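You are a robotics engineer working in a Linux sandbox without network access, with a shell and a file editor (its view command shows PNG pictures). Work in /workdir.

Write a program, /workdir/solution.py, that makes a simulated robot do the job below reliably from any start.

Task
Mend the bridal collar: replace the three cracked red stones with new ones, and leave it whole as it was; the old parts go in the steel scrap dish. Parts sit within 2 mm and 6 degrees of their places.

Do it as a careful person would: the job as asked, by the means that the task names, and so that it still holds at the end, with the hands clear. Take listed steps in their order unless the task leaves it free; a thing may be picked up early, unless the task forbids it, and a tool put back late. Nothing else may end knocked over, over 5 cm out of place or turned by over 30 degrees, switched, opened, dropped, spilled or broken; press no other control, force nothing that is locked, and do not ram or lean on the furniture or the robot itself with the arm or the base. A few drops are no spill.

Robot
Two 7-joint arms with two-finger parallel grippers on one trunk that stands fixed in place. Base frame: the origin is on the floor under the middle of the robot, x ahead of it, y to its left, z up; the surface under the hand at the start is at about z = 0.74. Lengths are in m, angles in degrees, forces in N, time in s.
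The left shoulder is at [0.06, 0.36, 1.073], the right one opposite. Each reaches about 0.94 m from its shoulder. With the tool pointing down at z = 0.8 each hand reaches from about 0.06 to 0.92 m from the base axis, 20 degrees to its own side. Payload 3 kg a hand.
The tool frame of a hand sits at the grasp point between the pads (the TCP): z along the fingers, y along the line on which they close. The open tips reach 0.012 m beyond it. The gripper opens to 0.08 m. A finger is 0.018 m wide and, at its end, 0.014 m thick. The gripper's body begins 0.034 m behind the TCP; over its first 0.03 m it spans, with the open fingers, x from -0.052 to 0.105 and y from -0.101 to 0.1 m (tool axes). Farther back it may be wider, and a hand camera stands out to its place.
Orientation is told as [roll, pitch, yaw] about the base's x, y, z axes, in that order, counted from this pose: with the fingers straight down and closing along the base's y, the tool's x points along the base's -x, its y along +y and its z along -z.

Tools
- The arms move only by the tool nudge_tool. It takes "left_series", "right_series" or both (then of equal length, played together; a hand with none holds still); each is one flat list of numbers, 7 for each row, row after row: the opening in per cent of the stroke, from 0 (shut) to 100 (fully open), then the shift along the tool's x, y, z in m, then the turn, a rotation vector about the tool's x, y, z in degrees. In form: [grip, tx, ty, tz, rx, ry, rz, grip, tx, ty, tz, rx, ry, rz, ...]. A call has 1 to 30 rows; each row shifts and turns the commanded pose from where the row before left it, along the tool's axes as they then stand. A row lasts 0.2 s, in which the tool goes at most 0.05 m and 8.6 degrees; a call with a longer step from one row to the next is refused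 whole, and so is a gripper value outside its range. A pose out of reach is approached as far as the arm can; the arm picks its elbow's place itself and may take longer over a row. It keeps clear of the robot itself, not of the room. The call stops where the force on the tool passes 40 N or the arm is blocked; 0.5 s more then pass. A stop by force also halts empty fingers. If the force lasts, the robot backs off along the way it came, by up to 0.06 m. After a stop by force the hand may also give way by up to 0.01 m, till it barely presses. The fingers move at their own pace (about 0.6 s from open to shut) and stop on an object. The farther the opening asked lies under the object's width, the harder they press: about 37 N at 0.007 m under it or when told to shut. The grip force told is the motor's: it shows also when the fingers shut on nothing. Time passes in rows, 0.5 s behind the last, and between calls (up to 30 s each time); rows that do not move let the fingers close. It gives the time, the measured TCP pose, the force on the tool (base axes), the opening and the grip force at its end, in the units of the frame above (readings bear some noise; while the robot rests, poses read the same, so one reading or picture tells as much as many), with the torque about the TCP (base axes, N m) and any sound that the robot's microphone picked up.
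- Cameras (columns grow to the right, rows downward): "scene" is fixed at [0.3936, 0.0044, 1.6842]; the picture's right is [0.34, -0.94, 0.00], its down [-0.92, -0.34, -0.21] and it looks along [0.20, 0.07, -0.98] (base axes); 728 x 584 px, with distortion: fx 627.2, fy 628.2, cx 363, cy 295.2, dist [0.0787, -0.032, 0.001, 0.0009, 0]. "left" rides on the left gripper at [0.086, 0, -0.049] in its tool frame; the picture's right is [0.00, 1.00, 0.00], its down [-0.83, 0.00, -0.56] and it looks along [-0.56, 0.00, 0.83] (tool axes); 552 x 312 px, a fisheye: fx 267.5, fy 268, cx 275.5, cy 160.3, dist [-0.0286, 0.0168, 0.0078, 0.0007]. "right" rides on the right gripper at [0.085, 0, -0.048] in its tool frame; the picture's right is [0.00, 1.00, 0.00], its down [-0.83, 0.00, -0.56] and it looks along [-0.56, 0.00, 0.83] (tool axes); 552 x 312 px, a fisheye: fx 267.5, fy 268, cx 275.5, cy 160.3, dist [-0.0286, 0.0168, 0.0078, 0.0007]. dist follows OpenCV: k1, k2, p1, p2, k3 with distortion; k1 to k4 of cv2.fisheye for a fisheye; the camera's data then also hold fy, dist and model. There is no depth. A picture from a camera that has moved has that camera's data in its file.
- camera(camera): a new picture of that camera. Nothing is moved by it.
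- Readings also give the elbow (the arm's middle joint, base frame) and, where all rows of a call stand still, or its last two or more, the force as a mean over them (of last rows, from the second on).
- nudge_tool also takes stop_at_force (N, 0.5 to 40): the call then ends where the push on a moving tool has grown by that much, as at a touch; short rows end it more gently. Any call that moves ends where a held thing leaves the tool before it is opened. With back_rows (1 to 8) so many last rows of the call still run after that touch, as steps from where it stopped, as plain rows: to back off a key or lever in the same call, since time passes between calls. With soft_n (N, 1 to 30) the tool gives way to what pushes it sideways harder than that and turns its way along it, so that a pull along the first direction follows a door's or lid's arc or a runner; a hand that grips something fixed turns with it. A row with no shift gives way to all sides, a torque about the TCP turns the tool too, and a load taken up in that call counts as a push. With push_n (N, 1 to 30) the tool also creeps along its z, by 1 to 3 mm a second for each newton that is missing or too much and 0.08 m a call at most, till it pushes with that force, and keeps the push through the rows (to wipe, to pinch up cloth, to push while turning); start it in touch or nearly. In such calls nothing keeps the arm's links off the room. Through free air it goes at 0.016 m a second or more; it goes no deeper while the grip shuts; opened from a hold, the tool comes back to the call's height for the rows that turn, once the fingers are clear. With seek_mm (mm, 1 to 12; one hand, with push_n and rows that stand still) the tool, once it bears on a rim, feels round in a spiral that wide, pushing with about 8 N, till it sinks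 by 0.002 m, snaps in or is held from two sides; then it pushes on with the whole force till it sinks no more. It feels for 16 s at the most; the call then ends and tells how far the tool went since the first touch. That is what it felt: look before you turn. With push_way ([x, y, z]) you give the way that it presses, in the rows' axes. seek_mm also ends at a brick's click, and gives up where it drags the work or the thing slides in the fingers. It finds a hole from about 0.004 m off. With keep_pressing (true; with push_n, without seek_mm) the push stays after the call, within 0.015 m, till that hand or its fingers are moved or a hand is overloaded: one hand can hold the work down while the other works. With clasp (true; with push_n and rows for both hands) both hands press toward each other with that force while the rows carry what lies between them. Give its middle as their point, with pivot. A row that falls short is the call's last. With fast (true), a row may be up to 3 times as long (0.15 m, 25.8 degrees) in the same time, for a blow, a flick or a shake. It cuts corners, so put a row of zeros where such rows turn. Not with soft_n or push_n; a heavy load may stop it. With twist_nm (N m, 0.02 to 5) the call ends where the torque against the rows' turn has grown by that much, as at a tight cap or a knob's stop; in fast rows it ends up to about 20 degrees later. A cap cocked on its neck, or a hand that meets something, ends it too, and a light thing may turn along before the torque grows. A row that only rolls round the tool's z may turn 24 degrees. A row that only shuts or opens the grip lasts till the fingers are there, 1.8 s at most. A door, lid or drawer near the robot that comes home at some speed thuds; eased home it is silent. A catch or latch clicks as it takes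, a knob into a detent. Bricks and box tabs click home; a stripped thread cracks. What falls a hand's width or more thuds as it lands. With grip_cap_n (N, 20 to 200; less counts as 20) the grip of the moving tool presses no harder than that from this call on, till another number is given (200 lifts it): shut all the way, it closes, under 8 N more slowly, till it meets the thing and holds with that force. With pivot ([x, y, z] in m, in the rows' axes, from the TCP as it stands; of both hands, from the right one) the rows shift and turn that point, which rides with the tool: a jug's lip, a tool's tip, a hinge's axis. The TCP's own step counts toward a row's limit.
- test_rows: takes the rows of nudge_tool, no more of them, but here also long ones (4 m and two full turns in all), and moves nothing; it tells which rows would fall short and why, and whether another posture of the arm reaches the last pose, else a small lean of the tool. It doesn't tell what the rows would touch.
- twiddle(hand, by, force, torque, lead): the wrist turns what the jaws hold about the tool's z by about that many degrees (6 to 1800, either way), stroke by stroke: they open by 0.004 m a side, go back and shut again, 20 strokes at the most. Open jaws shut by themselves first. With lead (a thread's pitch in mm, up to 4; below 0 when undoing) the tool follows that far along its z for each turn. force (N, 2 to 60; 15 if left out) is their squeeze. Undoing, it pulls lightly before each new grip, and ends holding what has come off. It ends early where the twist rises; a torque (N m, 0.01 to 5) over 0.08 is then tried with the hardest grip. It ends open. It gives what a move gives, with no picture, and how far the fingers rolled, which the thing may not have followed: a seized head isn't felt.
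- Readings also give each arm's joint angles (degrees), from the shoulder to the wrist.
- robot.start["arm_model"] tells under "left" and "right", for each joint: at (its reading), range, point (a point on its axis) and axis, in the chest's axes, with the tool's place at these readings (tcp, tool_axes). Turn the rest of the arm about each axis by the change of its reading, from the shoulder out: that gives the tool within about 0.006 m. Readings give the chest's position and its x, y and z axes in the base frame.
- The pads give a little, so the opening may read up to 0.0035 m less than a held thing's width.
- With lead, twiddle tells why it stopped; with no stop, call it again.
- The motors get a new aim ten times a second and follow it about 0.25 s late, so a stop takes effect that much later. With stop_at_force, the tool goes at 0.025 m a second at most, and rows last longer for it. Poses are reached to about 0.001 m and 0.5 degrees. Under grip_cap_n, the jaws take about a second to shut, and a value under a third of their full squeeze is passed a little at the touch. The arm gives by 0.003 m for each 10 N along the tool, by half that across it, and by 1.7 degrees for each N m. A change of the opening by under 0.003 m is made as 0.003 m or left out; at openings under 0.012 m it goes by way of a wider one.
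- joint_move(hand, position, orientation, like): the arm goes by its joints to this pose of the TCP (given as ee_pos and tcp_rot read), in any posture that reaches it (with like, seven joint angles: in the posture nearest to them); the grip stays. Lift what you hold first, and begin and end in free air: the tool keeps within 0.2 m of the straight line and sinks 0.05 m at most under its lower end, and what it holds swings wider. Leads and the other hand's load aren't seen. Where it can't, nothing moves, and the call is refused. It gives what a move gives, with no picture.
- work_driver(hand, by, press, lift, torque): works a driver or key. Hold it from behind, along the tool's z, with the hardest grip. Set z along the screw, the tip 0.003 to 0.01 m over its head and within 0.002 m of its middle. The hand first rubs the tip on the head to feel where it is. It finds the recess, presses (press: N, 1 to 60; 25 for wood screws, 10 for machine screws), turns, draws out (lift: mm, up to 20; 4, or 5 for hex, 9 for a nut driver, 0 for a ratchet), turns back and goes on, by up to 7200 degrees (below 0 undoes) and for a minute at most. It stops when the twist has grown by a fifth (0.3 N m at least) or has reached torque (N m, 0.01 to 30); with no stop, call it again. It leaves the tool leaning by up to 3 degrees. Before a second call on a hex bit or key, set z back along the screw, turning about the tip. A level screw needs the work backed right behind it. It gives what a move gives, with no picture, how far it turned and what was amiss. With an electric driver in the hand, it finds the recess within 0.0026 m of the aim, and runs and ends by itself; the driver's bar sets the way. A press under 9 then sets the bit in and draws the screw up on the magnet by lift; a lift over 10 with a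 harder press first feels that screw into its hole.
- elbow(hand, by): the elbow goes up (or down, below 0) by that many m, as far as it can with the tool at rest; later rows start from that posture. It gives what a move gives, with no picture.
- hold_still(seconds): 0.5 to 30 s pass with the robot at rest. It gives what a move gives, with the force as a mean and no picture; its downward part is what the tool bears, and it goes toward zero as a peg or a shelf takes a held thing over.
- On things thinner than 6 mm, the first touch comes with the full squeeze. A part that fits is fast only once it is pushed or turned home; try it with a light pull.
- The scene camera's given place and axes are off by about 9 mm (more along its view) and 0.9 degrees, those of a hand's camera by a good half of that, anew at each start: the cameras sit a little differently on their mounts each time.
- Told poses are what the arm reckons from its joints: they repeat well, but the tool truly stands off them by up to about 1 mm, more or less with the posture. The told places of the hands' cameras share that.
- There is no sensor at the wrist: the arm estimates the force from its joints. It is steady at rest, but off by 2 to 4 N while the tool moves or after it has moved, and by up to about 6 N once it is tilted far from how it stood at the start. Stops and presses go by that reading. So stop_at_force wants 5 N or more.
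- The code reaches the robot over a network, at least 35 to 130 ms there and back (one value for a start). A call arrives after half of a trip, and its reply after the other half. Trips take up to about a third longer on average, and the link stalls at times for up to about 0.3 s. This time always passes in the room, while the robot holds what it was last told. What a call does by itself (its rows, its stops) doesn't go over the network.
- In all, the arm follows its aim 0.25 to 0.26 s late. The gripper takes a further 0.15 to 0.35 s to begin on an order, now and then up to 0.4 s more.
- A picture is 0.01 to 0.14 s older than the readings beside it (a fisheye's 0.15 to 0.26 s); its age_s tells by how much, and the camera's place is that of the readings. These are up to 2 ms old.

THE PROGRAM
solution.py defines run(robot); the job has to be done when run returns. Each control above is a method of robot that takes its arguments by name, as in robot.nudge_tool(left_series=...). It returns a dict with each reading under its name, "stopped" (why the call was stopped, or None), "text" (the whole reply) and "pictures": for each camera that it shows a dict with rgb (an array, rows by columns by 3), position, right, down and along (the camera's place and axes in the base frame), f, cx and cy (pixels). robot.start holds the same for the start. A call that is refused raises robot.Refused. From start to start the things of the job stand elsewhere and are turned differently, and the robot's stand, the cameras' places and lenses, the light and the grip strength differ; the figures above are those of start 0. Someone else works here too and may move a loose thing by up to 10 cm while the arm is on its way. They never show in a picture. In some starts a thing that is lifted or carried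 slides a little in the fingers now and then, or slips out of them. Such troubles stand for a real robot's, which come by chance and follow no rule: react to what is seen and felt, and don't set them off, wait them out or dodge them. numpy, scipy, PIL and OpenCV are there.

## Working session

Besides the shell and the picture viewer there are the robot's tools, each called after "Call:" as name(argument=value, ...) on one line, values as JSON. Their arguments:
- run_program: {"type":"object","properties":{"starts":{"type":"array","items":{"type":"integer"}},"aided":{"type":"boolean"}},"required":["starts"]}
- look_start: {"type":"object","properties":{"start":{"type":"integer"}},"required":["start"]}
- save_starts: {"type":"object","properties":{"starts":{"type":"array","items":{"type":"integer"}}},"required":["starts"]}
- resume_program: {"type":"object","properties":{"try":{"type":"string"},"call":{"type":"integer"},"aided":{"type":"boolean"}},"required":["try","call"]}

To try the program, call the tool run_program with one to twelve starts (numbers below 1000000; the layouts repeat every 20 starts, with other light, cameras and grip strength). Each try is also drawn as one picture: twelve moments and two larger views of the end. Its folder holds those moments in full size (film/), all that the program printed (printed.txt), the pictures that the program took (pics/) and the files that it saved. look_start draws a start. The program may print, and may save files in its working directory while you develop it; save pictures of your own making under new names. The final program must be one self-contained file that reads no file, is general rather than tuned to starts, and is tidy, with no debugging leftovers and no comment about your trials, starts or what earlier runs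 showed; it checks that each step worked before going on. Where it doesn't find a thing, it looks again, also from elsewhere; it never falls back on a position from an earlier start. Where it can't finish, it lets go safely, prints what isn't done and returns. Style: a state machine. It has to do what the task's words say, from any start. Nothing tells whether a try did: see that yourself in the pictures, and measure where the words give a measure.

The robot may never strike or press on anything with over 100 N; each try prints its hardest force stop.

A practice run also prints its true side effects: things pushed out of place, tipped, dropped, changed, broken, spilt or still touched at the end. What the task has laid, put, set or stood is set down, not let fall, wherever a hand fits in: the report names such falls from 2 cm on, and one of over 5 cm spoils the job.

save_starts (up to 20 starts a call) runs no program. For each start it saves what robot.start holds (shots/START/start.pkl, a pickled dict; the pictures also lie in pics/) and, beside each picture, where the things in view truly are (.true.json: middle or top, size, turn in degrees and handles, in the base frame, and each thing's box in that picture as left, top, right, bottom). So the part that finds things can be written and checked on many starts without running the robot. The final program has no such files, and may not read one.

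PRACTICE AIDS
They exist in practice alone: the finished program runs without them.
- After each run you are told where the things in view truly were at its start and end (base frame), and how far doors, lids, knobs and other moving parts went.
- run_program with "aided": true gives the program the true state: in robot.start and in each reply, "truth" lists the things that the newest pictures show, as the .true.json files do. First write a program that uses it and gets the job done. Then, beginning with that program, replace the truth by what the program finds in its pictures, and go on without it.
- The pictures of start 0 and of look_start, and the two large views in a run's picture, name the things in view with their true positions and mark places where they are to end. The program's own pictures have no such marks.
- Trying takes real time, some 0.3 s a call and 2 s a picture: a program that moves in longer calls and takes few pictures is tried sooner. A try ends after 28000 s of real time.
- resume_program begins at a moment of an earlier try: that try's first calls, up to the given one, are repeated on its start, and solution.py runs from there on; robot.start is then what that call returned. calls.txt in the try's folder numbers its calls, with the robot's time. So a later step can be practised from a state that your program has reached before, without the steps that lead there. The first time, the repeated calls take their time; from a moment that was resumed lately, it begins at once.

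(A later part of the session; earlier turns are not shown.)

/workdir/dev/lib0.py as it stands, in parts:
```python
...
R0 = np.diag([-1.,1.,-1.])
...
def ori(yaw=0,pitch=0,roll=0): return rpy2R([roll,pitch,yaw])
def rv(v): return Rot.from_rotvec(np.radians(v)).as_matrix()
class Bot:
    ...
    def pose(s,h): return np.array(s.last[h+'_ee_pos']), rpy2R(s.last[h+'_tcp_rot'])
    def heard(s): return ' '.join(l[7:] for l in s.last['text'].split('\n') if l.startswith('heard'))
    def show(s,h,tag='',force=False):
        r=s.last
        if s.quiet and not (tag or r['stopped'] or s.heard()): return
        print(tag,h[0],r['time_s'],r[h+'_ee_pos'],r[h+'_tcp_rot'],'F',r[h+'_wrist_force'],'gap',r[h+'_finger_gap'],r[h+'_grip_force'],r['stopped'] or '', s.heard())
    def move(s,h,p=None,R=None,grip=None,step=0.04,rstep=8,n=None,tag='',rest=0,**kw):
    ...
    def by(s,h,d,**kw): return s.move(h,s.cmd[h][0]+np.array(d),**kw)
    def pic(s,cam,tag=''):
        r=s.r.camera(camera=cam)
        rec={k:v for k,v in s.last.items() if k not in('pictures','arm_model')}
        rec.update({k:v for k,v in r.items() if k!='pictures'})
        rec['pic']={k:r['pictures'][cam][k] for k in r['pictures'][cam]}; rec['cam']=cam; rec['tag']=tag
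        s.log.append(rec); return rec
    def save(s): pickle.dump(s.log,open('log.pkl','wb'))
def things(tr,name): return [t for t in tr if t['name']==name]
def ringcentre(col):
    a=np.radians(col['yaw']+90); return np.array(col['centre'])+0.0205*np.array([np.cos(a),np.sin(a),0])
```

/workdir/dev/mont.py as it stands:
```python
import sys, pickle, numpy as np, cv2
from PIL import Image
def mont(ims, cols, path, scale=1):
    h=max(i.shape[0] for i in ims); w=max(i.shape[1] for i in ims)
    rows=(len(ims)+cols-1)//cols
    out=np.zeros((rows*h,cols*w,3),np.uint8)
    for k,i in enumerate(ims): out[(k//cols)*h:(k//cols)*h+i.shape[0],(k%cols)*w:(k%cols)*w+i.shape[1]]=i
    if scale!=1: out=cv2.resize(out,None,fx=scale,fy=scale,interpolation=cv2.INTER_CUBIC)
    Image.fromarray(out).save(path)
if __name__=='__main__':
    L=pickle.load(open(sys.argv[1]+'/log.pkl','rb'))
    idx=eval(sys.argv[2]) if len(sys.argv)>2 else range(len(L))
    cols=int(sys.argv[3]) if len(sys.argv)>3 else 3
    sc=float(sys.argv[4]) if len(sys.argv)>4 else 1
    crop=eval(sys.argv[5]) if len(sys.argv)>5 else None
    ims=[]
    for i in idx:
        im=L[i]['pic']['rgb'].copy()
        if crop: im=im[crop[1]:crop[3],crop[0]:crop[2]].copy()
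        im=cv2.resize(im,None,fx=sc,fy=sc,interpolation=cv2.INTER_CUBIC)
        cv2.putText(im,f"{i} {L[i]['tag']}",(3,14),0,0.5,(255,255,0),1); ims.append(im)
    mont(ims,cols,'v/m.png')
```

Call:
run_program(starts=[7], aided=true)

```text
start 7: the program ran to its end; ended at 34 s after 33 calls; force stops 0; side effects: nc stone8 is still touched; picture: runs/009_start7/film.png
truly, at the start (base frame, m): bridal collar middle [0.667, 0.022, 0.752], turned -87.0 degrees; red stone middle [0.678, 0.111, 0.76], turned -87.0 degrees; white stone middle [0.646, 0.102, 0.76], turned -87.0 degrees; red stone middle [0.494, 0.13, 0.748], turned -148.0 degrees; green stone middle [0.603, 0.052, 0.76], turned -87.0 degrees; red stone middle [0.588, 0.286, 0.757], turned -16.0 degrees; green stone middle [0.606, -0.014, 0.76], turned -87.0 degrees; red stone middle [0.626, -0.041, 0.76], turned -87.0 degrees; white stone middle [0.655, -0.059, 0.76], turned -87.0 degrees; red stone middle [0.525, 0.059, 0.748], turned 98.0 degrees; cracked red stone middle [0.619, 0.081, 0.76], turned -87.0 degrees; cracked red stone middle [0.598, 0.019, 0.76], turned -87.0 degrees; cracked red stone middle [0.688, -0.064, 0.76], turned -87.0 degrees; dish top [0.645, -0.155, 0.753], turned -90.0 degrees; steel scrap dish middle [0.645, -0.155, 0.758], turned -90.0 degrees; pink stone middle [0.625, 0.255, 0.765], turned 90.0 degrees
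truly, at the end (base frame, m): bridal collar middle [0.667, 0.022, 0.752], turned -87.0 degrees; red stone middle [0.678, 0.111, 0.76], turned -87.0 degrees; white stone middle [0.646, 0.102, 0.76], turned -87.0 degrees; red stone middle [0.494, 0.13, 0.748], turned -148.0 degrees; green stone middle [0.603, 0.052, 0.76], turned -87.0 degrees; red stone middle [0.588, 0.286, 0.757], turned -16.0 degrees; green stone middle [0.606, -0.014, 0.76], turned -87.0 degrees; red stone middle [0.626, -0.041, 0.76], turned -87.0 degrees; white stone middle [0.655, -0.059, 0.76], turned -87.0 degrees; red stone middle [0.52, -0.051, 0.851], turned -102.0 degrees; cracked red stone middle [0.619, 0.081, 0.76], turned -87.0 degrees; cracked red stone middle [0.598, 0.019, 0.76], turned -87.0 degrees; cracked red stone middle [0.688, -0.064, 0.76], turned -87.0 degrees; dish top [0.645, -0.155, 0.753], turned -90.0 degrees; steel scrap dish middle [0.645, -0.155, 0.758], turned -90.0 degrees; grey work board middle [0.685, 0.05, 0.744], turned -90.0 degrees
 r 3.0 [0.5502, -0.3009, 0.9995] [0.0, -0.1, 90.0] F [-1.8, -0.7, 1.2] gap 0.08 0.0  
 l 5.9 [0.5252, 0.0587, 0.8242] [0.1, -0.1, -90.1] F [-1.4, -1.4, 0.6] gap 0.0238 0.1  
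 l 7.1 [0.5252, 0.0586, 0.7697] [0.1, -0.2, -89.9] F [-0.8, -0.3, 1.5] gap 0.0238 0.0  
 l 8.1 [0.5255, 0.0589, 0.7645] [0.1, -0.2, -89.9] F [0.0, -0.4, 1.1] gap 0.0238 0.0  
 l 9.1 [0.5263, 0.0582, 0.7673] [0.3, -0.3, -89.9] F [0.7, 0.4, 6.0] gap 0.0038 40.4  
 l 10.5 [0.5251, 0.0593, 0.7948] [0.1, -0.2, -89.9] F [-1.7, -0.8, 0.2] gap 0.0038 39.6  
 l 11.7 [0.5194, 0.0303, 0.88] [0.1, -0.2, -89.9] F [0.5, 0.9, 0.9] gap 0.0038 39.9  
 l 16.9 [0.5204, 0.017, 0.8795] [-117.6, 89.8, -27.6] F [1.5, -0.4, -1.1] gap 0.0036 40.0  
[-9.5, 37.0, 27.8, 126.1, 97.4, 70.5, 16.8] [0.311, 0.3629, 1.2819]
 r 22.0 [0.5202, -0.0906, 0.8804] [136.9, 89.6, 46.8] F [1.6, -5.7, 5.3] gap 0.0358 0.1  
[9.3, 31.4, -1.1, 129.9, 98.3, 88.1, 18.3] [0.292, -0.324, 1.2998]
 r 23.3 [0.5197, -0.0347, 0.8805] [-149.8, 90.0, 120.3] F [1.8, -3.9, 4.8] gap 0.0358 0.0  
   stone [0.519, -0.001, 0.88] 90
 r 25.2 [0.5201, -0.0102, 0.8801] [-129.9, 90.0, 140.1] F [1.3, -5.2, 6.5] gap 0.0358 0.1  
 r 26.6 [0.5196, -0.0104, 0.8801] [-131.0, 90.0, 139.1] F [-1.0, -5.3, 5.7] gap 0.0168 39.9  
 l 27.9 [0.5198, 0.0163, 0.8795] [-110.9, 89.7, -21.0] F [1.1, -1.5, -2.5] gap 0.024 0.1  
 l 28.8 [0.5201, 0.0694, 0.88] [-110.4, 89.7, -20.5] F [1.0, -0.3, -1.2] gap 0.024 0.0  
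   stone [0.521, -0.001, 0.88] 90
 r 34.1 [0.5201, -0.0516, 0.8595] [-0.1, 0.0, 89.9] F [-0.5, 0.4, -0.9] gap 0.0168 40.4  
   stone [0.52, -0.051, 0.851] 3
```

```bash
cd /workdir; python3 dev/mont.py runs/009_start7 "[0,1,2,3,4,6,7,8,9,11,13,14]" 4 2.4 "(195,152,355,312)"; python3 - <<'EOF'
import pickle
from PIL import Image
L=pickle.load(open('/workdir/runs/009_start7/log.pkl','rb'))
a=Image.open('/workdir/v/m.png'); s=Image.fromarray(L[5]['pic']['rgb']); s.save('/workdir/v/s.png')
EOF
```

```text
(no output)
```

View /workdir/v/m.png

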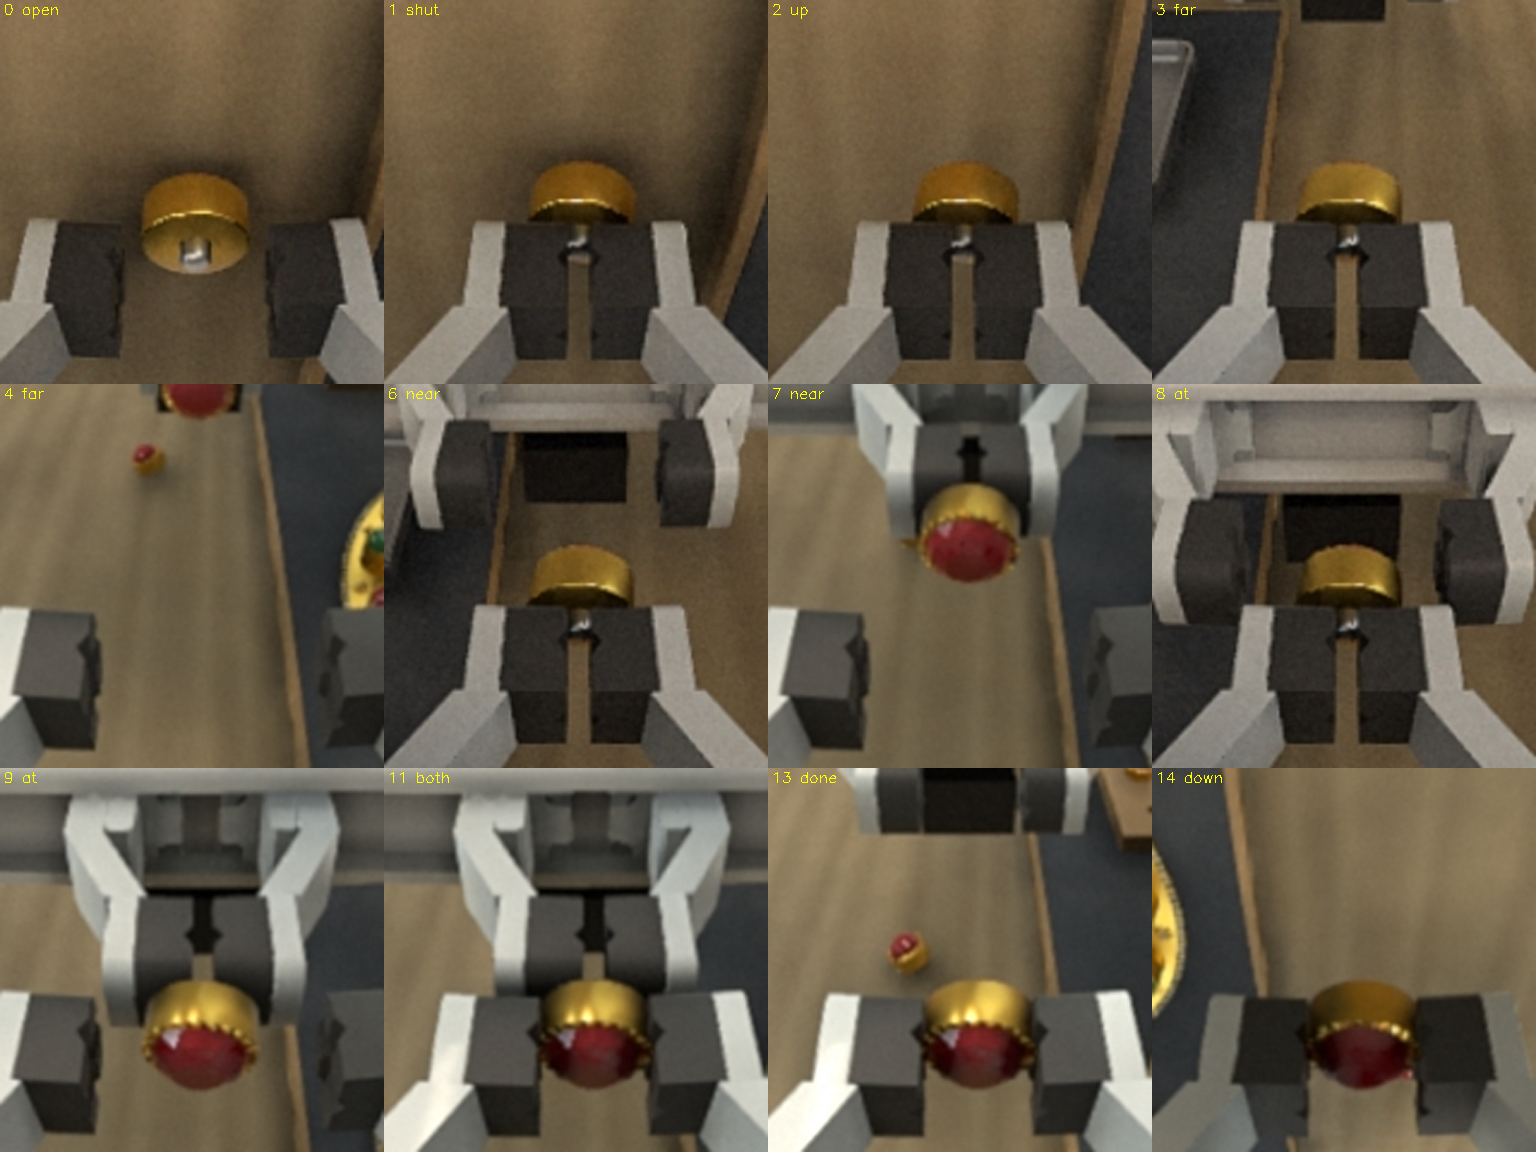

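View /workdir/v/s.png

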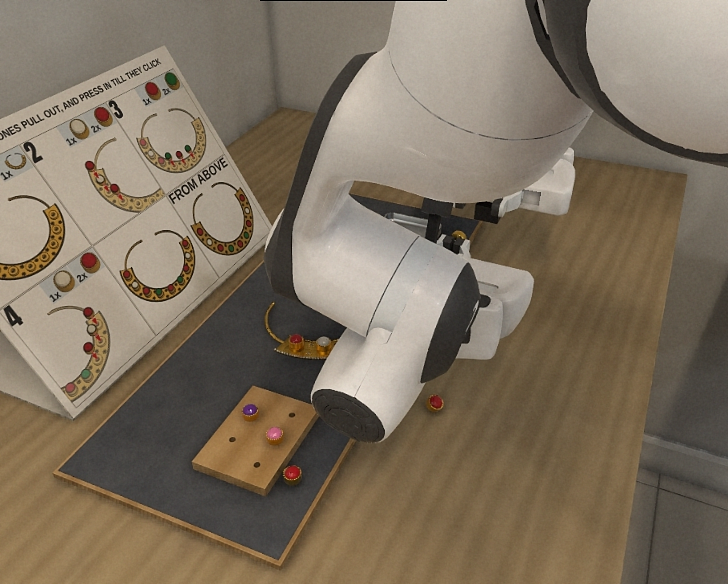

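```bash
cd /workdir
cat >> dev/lib0.py <<'EOF'
SH={'left':np.array([0.06,0.36,1.073]),'right':np.array([0.06,-0.36,1.073])}
SIDE={'left':1,'right':-1}
CAMP=np.array([0.0855,0,-0.0485]); CAMA=np.array([-0.5617,0,0.8273])
def lean_ori(yaw,lean=(0,0)):
    return rv([-lean[1],lean[0],0])@ori(yaw)
def split(R,h):
    z=-R[:,2]; s=np.hypot(z[0],z[1]); a=np.degrees(np.arctan2(s,z[2]))
    lean=z[:2]/max(s,1e-9)*a
    Q=rv([-lean[1],lean[0],0]).T@R@R0.T
    yaw=np.degrees(np.arctan2(Q[1,0],Q[0,0])); c=-60*SIDE[h]
    return (yaw-c+180)%360-180+c,lean
def reach(h,p,R):
    d=p-0.207*R[:,2]-SH[h]; z=d@R[:,2]; return np.hypot(np.sqrt(d@d-z*z)-0.088,z)
def go(b,h,p,R,grip=None,rest=1,**kw):
    p0,Ra=b.cmd[h]; y0,l0=split(Ra,h); y1,l1=split(R,h)
    if grip is not None: b.grip[h]=grip
    n=int(max(1,np.ceil(np.linalg.norm(p-p0)/0.04),np.ceil(np.hypot(y1-y0,np.linalg.norm(l1-l0))/7.5)))
    rows=[]; Rp=Ra
    for i in range(1,n+1):
        Ri=lean_ori(y0+(y1-y0)*i/n,l0+(l1-l0)*i/n)
        rows+=[b.grip[h]]+list(Rp.T@(p-p0)/n)+list(np.degrees(Rot.from_matrix(Rp.T@Ri).as_rotvec())); Rp=Ri
    rows=[float(x) for x in rows+[b.grip[h],0,0,0,0,0,0]*rest]
    b.cmd[h]=(np.array(p,float),R)
    for i in range(0,len(rows),210):
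        b.last=b.r.nudge_tool(**{h+'_series':rows[i:i+210]},**kw)
        if b.last['stopped']: b.cmd[h]=b.pose(h); break
    b.show(h)
    e=np.linalg.norm(b.pose(h)[0]-p)
    if e>0.004: print('short',h,p,y1,l1,round(e,4)); b.cmd[h]=b.pose(h)
def view(b,h,t,yaw,lean,dist,tag):
    R=lean_ori(yaw,lean); p=np.array(t)-R@(CAMA*dist+CAMP)
    u=SH[h]-p; u[2]=0; u/=np.linalg.norm(u)
    while reach(h,p,R)>0.69: p=p+0.005*u
    go(b,h,p,R); return b.pic(h,tag)
def park(b,h): go(b,h,np.array([0.42,0.40*SIDE[h],1.05]),ori(0))
EOF
cat > dev/e8.py <<'EOF'
def run(robot):
    b=Bot(robot); b.quiet=True
    tr=list(robot.start['truth'])
    for h in ('left','right'):
        view(b,h,[0.63,0.22*SIDE[h],0.75],0,(18,0),0.35,'survey')
        tr+=b.log[-1]['truth']
    park(b,'right'); 
    col=things(tr,'bridal collar')[0]; c=ringcentre(col); t=c+2.2*(np.array(col['centre'])-c); t[2]=0.763
    for h in ('left','right'):
        s=SIDE[h]; u=SH[h]-t; u=u[:2]/np.linalg.norm(u[:2]); w=np.array([-u[1],u[0]])*s
        for yaw,lean,d in [(0,(20,0),0.2),(0,-20*w,0.16),(0,15*u+15*w,0.17),(-70*s,25*u,0.16),(-90*s,0*u,0.15),(-150*s,0*u,0.16),(-150*s,30*u,0.16)]:
            view(b,h,t,yaw,lean,d,'cal')
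        if h=='left':
            ls={tuple(x['centre']) for x in things(tr,'red stone') if x['foot_top_z']!=[0.751,0.768]}
            for q in sorted(ls,key=lambda q:q[1]):
                q=np.array(q)
                for k,(off,lean) in enumerate([((-0.03,0.07,0.115),(15,0)),((-0.03,-0.07,0.115),(15,0)),((-0.09,0,0.095),(0,0))]):
                    R=lean_ori(0,lean); go(b,h,q+off-R@CAMP,R); b.pic(h,'stone%d'%k)
                view(b,h,q,-90,(0,0),0.125,'stone3')
        else:
            d=things(tr,'steel scrap dish')
            if d: view(b,h,d[0]['centre'],0,(10,0),0.2,'dish')
        # touch and pull
        cr=sorted({tuple(x['centre']) for x in things(tr,'cracked red stone')},key=lambda q:-q[1])
        t2=np.array(cr[0 if h=='left' else 2]); t2[2]=0.768
        inw=c-t2; inw[2]=0; inw/=np.linalg.norm(inw)
        yaw=np.degrees(np.arctan2(inw[1],inw[0]))-90
        R=ori(yaw)
        go(b,h,t2+[0,0,0.05],R,grip=0); b.pic(h,'shut')
        go(b,h,t2+[0,0,0.018],R); b.pic(h,'over')
        b.move(h,t2+[0,0,0.008],R,step=0.001,stop_at_force=5); b.pic(h,'touch')
        go(b,h,t2+[0,0,0.025],R); go(b,h,t2+[0,0,0.02],R,grip=36); b.pic(h,'pre')
        b.move(h,t2,R,step=0.01); b.move(h,grip=0); b.pic(h,'grip')
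        piv=t2+[0,0,-0.013]+0.0085*inw; ax=np.cross([0,0,1],inw); a=0
        if 'pop' not in b.heard():
          while a<14:
            a+=2; Q=rv(ax*a); b.move(h,piv+Q@(t2-piv)+[0,0,0.0003*a],Q@R)
            if 'pop' in b.heard(): break
        print('angle',a)
        b.by(h,[0,0,0.006],step=0.003)
        go(b,h,t2+[0,0,0.03],R); b.pic(h,'held')
        go(b,h,t2+[0,0,0.03]+inw*0.06,R); b.pic(h,'held2')
        go(b,h,t2+[0,0,0.0]+inw*0.06,R); b.move(h,grip=36); go(b,h,t2+[0,0,0.04]+inw*0.06,R,grip=100); b.pic(h,'put')
        park(b,h)
    b.pic('scene','end')
    b.save()
EOF
cat dev/lib0.py dev/e8.py > solution.py
```

```text
(no output)
```

Call:
run_program(starts=[8,16], aided=true)

```text
start 8: the program ran to its end; ended at 124 s after 113 calls; force stops 0; side effects: none; picture: runs/010_start8/film.png
truly, at the start (base frame, m): bridal collar middle [0.662, 0.062, 0.752], turned -93.0 degrees; red stone middle [0.683, 0.149, 0.76], turned -93.0 degrees; white stone middle [0.65, 0.143, 0.76], turned -93.0 degrees; red stone middle [0.479, 0.206, 0.748], turned 34.0 degrees; green stone middle [0.602, 0.098, 0.76], turned -93.0 degrees; red stone middle [0.613, 0.165, 0.758], turned 37.0 degrees; green stone middle [0.599, 0.032, 0.76], turned -93.0 degrees; red stone middle [0.616, 0.003, 0.76], turned -93.0 degrees; white stone middle [0.642, -0.017, 0.76], turned -93.0 degrees; red stone middle [0.52, 0.357, 0.757], turned 29.0 degrees; cracked red stone middle [0.621, 0.125, 0.76], turned -93.0 degrees; cracked red stone middle [0.594, 0.065, 0.76], turned -93.0 degrees; cracked red stone middle [0.675, -0.026, 0.76], turned -93.0 degrees; dish top [0.59, -0.151, 0.753], turned -91.0 degrees; pink stone middle [0.58, 0.259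, 0.765], turned 89.0 degrees; steel scrap dish middle [0.59, -0.151, 0.758], turned -91.0 degrees
truly, at the end (base frame, m): bridal collar middle [0.663, 0.063, 0.752], turned -93.0 degrees; red stone middle [0.683, 0.15, 0.76], turned -93.0 degrees; white stone middle [0.65, 0.144, 0.76], turned -93.0 degrees; red stone middle [0.479, 0.206, 0.748], turned 34.0 degrees; green stone middle [0.602, 0.099, 0.76], turned -93.0 degrees; red stone middle [0.613, 0.165, 0.758], turned 37.0 degrees; green stone middle [0.599, 0.033, 0.76], turned -93.0 degrees; red stone middle [0.616, 0.004, 0.76], turned -93.0 degrees; white stone middle [0.643, -0.017, 0.76], turned -93.0 degrees; red stone middle [0.52, 0.357, 0.757], turned 29.0 degrees; cracked red stone middle [0.663, 0.082, 0.757], turned -93.0 degrees; cracked red stone middle [0.594, 0.066, 0.76], turned -93.0 degrees; cracked red stone middle [0.679, 0.034, 0.757], turned -92.0 degrees; dish top [0.59, -0.151, 0.753], turned -91.0 degrees; pink stone middle [0.58, 0.259, 0.765], turned 89.0 degrees; stone holder middle [0.6, 0.259, 0.755], turned -91.0 degrees
 l 58.2 [0.6209, 0.1242, 0.7801] [-0.1, 0.1, -136.5] F [-1.1, -1.1, 1.0] gap 0.0 19.2 stopped in row 11 (left hand): the force on the tool changed by as much as was asked; the commanded pose now lies on the row's line, as far along as the tool got 
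 l 67.2 [0.6226, 0.1237, 0.7718] [-9.6, -0.1, -136.0] F [-0.5, 0.8, -1.1] gap 0.0173 23.2  pop
angle 10
 r 105.0 [0.6738, -0.0253, 0.7802] [-0.2, 0.2, -5.0] F [-0.4, -3.0, 4.5] gap 0.0 19.3 stopped in row 8 (right hand): the force on the tool changed by as much as was asked; the commanded pose now lies on the row's line, as far along as the tool got 
 r 112.9 [0.6759, -0.0244, 0.7714] [-8.1, -0.4, -5.1] F [0.7, -2.5, 1.6] gap 0.0173 24.0  pop
angle 8

start 16: the program ran to its end; ended at 120 s after 109 calls; force stops 0; side effects: none; picture: runs/010_start16/film.png
truly, at the start (base frame, m): bridal collar middle [0.758, -0.098, 0.752], turned -97.0 degrees; red stone middle [0.785, -0.012, 0.76], turned -97.0 degrees; white stone middle [0.752, -0.015, 0.76], turned -97.0 degrees; red stone middle [0.677, 0.195, 0.757], turned -44.0 degrees; green stone middle [0.7, -0.057, 0.76], turned -97.0 degrees; red stone middle [0.674, 0.238, 0.757], turned 36.0 degrees; green stone middle [0.692, -0.122, 0.76], turned -97.0 degrees; red stone middle [0.706, -0.152, 0.76], turned -97.0 degrees; white stone middle [0.731, -0.175, 0.76], turned -97.0 degrees; red stone middle [0.675, 0.04, 0.757], turned -121.0 degrees; cracked red stone middle [0.722, -0.031, 0.76], turned -97.0 degrees; cracked red stone middle [0.69, -0.089, 0.76], turned -97.0 degrees; cracked red stone middle [0.763, -0.187, 0.76], turned -97.0 degrees; dish top [0.696, -0.283, 0.753], turned -89.0 degrees; steel scrap dish middle [0.696, -0.283, 0.758], turned -89.0 degrees; pink stone middle [0.669, 0.127, 0.765], turned 91.0 degrees
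truly, at the end (base frame, m): bridal collar middle [0.759, -0.098, 0.752], turned -97.0 degrees; red stone middle [0.786, -0.012, 0.76], turned -97.0 degrees; white stone middle [0.752, -0.016, 0.76], turned -97.0 degrees; red stone middle [0.677, 0.195, 0.757], turned -44.0 degrees; green stone middle [0.701, -0.057, 0.76], turned -97.0 degrees; red stone middle [0.674, 0.238, 0.757], turned 36.0 degrees; green stone middle [0.693, -0.123, 0.76], turned -97.0 degrees; red stone middle [0.708, -0.153, 0.76], turned -97.0 degrees; white stone middle [0.733, -0.175, 0.76], turned -97.0 degrees; red stone middle [0.675, 0.04, 0.757], turned -121.0 degrees; cracked red stone middle [0.746, -0.06, 0.757], turned -97.0 degrees; cracked red stone middle [0.691, -0.089, 0.76], turned -97.0 degrees; cracked red stone middle [0.775, -0.127, 0.757], turned -97.0 degrees; dish top [0.696, -0.283, 0.753], turned -89.0 degrees; steel scrap dish middle [0.696, -0.283, 0.758], turned -89.0 degrees; boxed cuff middle [0.665, 0.645, 0.774], turned 0.0 degrees
short left [ 0.71503393 -0.03        0.80302357] 0.0 [15. -0.] 0.0106
 l 57.8 [0.7212, -0.0304, 0.78] [0.0, 0.0, -140.8] F [1.4, 0.9, 0.9] gap 0.0 29.5 stopped in row 10 (left hand): the force on the tool changed by as much as was asked; the commanded pose now lies on the row's line, as far along as the tool got 
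 l 65.6 [0.7241, -0.0324, 0.7715] [-8.1, -0.1, -141.3] F [-0.2, 0.0, 0.9] gap 0.017 38.1  pop
angle 8
short left [ 0.75978699 -0.07760626  0.798     ] -140.9658770646189 [-0. -0.] 0.0238
short left [ 0.75978699 -0.07760626  0.768     ] -140.9658770646189 [-0. -0.] 0.0373
short left [ 0.75978699 -0.07760626  0.808     ] -140.9658770646189 [-0. -0.] 0.0251
 r 103.8 [0.7607, -0.1857, 0.78] [0.0, 0.2, -10.0] F [-0.7, -1.0, 0.3] gap 0.0 27.3 stopped in row 10 (right hand): the force on the tool changed by as much as was asked; the commanded pose now lies on the row's line, as far along as the tool got 
 r 109.3 [0.7635, -0.1866, 0.7691] [-1.8, 0.1, -10.0] F [-0.1, -0.9, 1.9] gap 0.0166 38.3  pop
angle 2
```

```bash
cd /workdir; ls runs; python3 -c "
exec(open('dev/lib0.py').read())
for p,y,l in [([0.715,-0.03,0.803],0,(15,0)),([0.7598,-0.0776,0.798],-141,(0,0)),([0.7598,-0.0776,0.768],-141,(0,0)),([0.722,-0.031,0.768],-141,(0,0))]:
    print(reach('left',np.array(p),lean_ori(y,l)))
"; python3 dev/mont.py runs/010_start8 "[0,1,2,3,4,5,6,7,8,9,10,11]" 3 1
```

```text
002_start7
003_start7
004_start7
005_start7
006_start7
007_start0
007_start3
007_start7
008_start3
008_start5
008_start7
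009_start7
010_start16
010_start8
0.7248488134042146
0.7404856570142447
0.7438407142956197
0.6878633652091984
```

View /workdir/v/m.png

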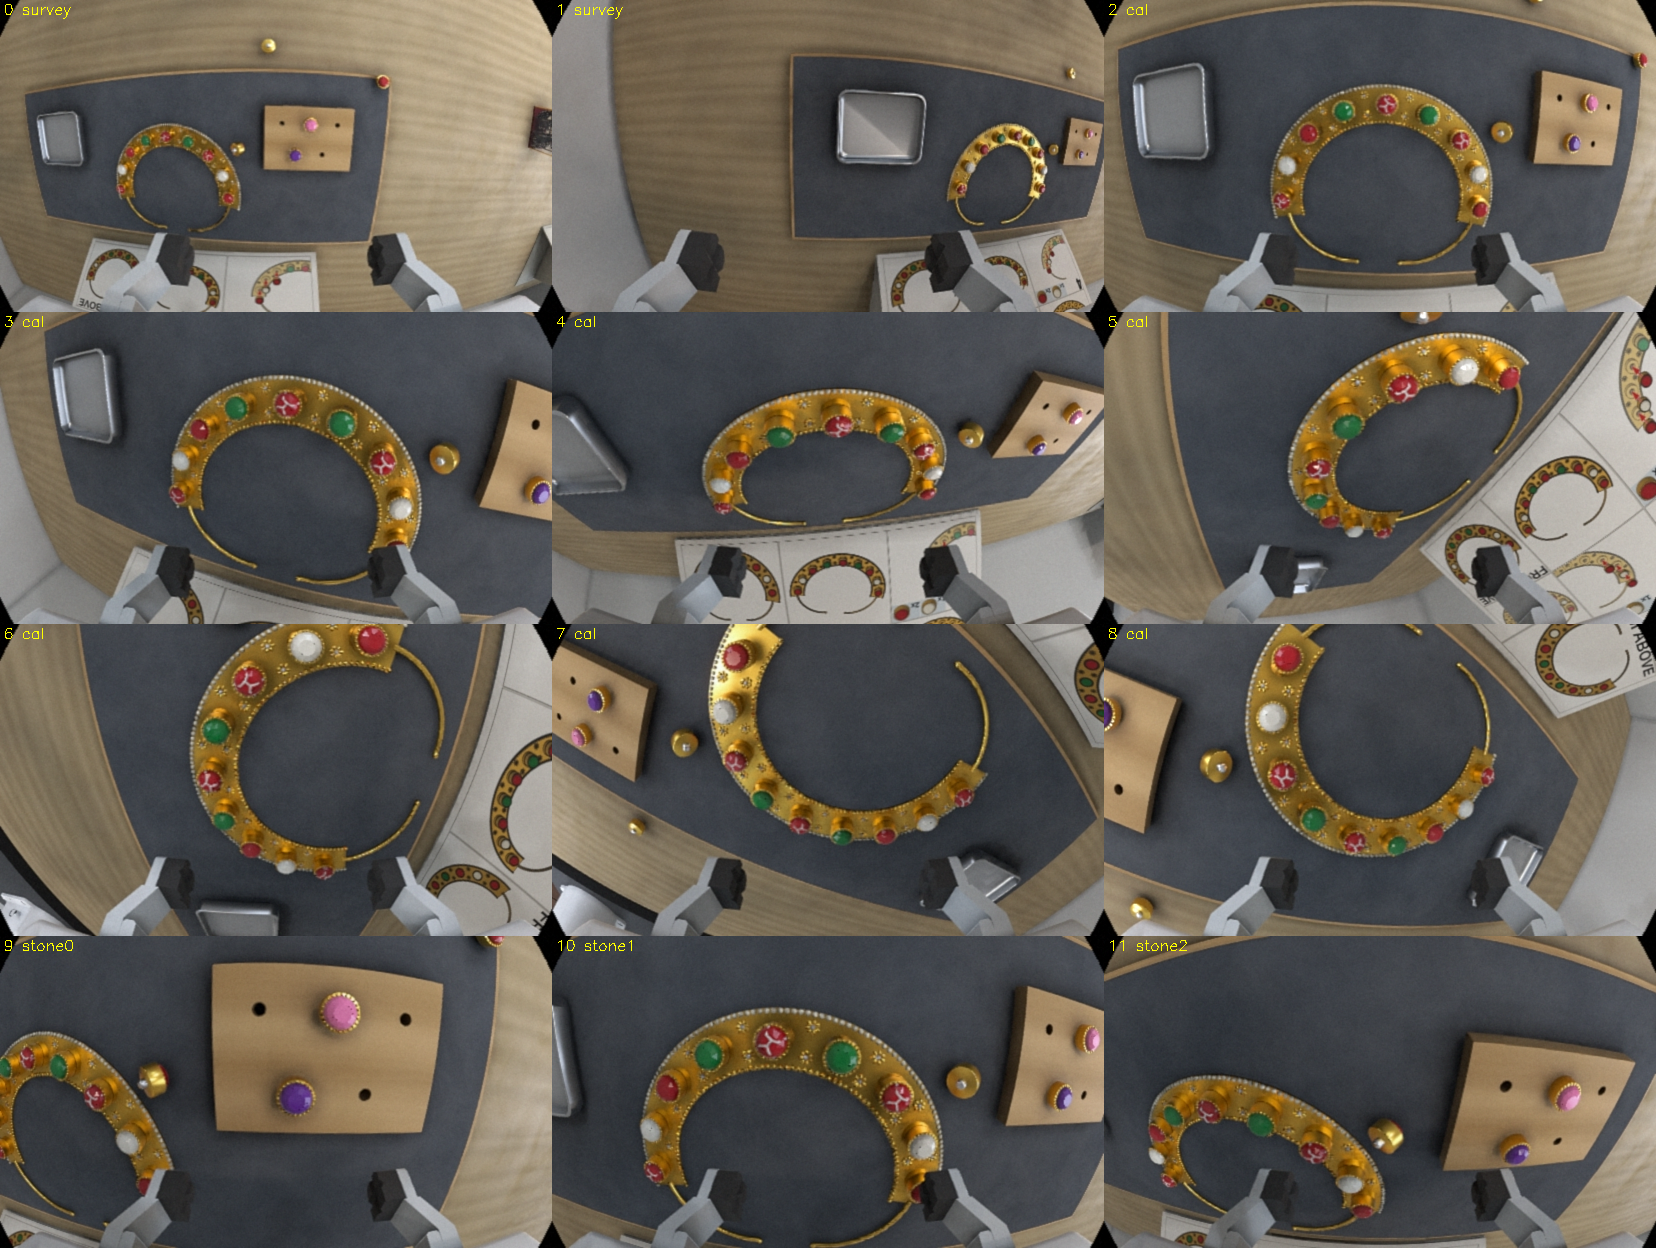

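```bash
cd /workdir; python3 - <<'EOF'
s=open('dev/e8.py').read()
s=s.replace("def run(robot):\n","def run(robot):\n    sys.stdout=open('out.txt','w')\n").replace("    b.save()","    b.save(); sys.stdout.close(); sys.stdout=sys.__stdout__")
s=s.replace("inw*0.06","inw*0.04")
open('dev/e8.py','w').write(s)
EOF
cat dev/lib0.py dev/e8.py > solution.py
```

```text
(no output)
```

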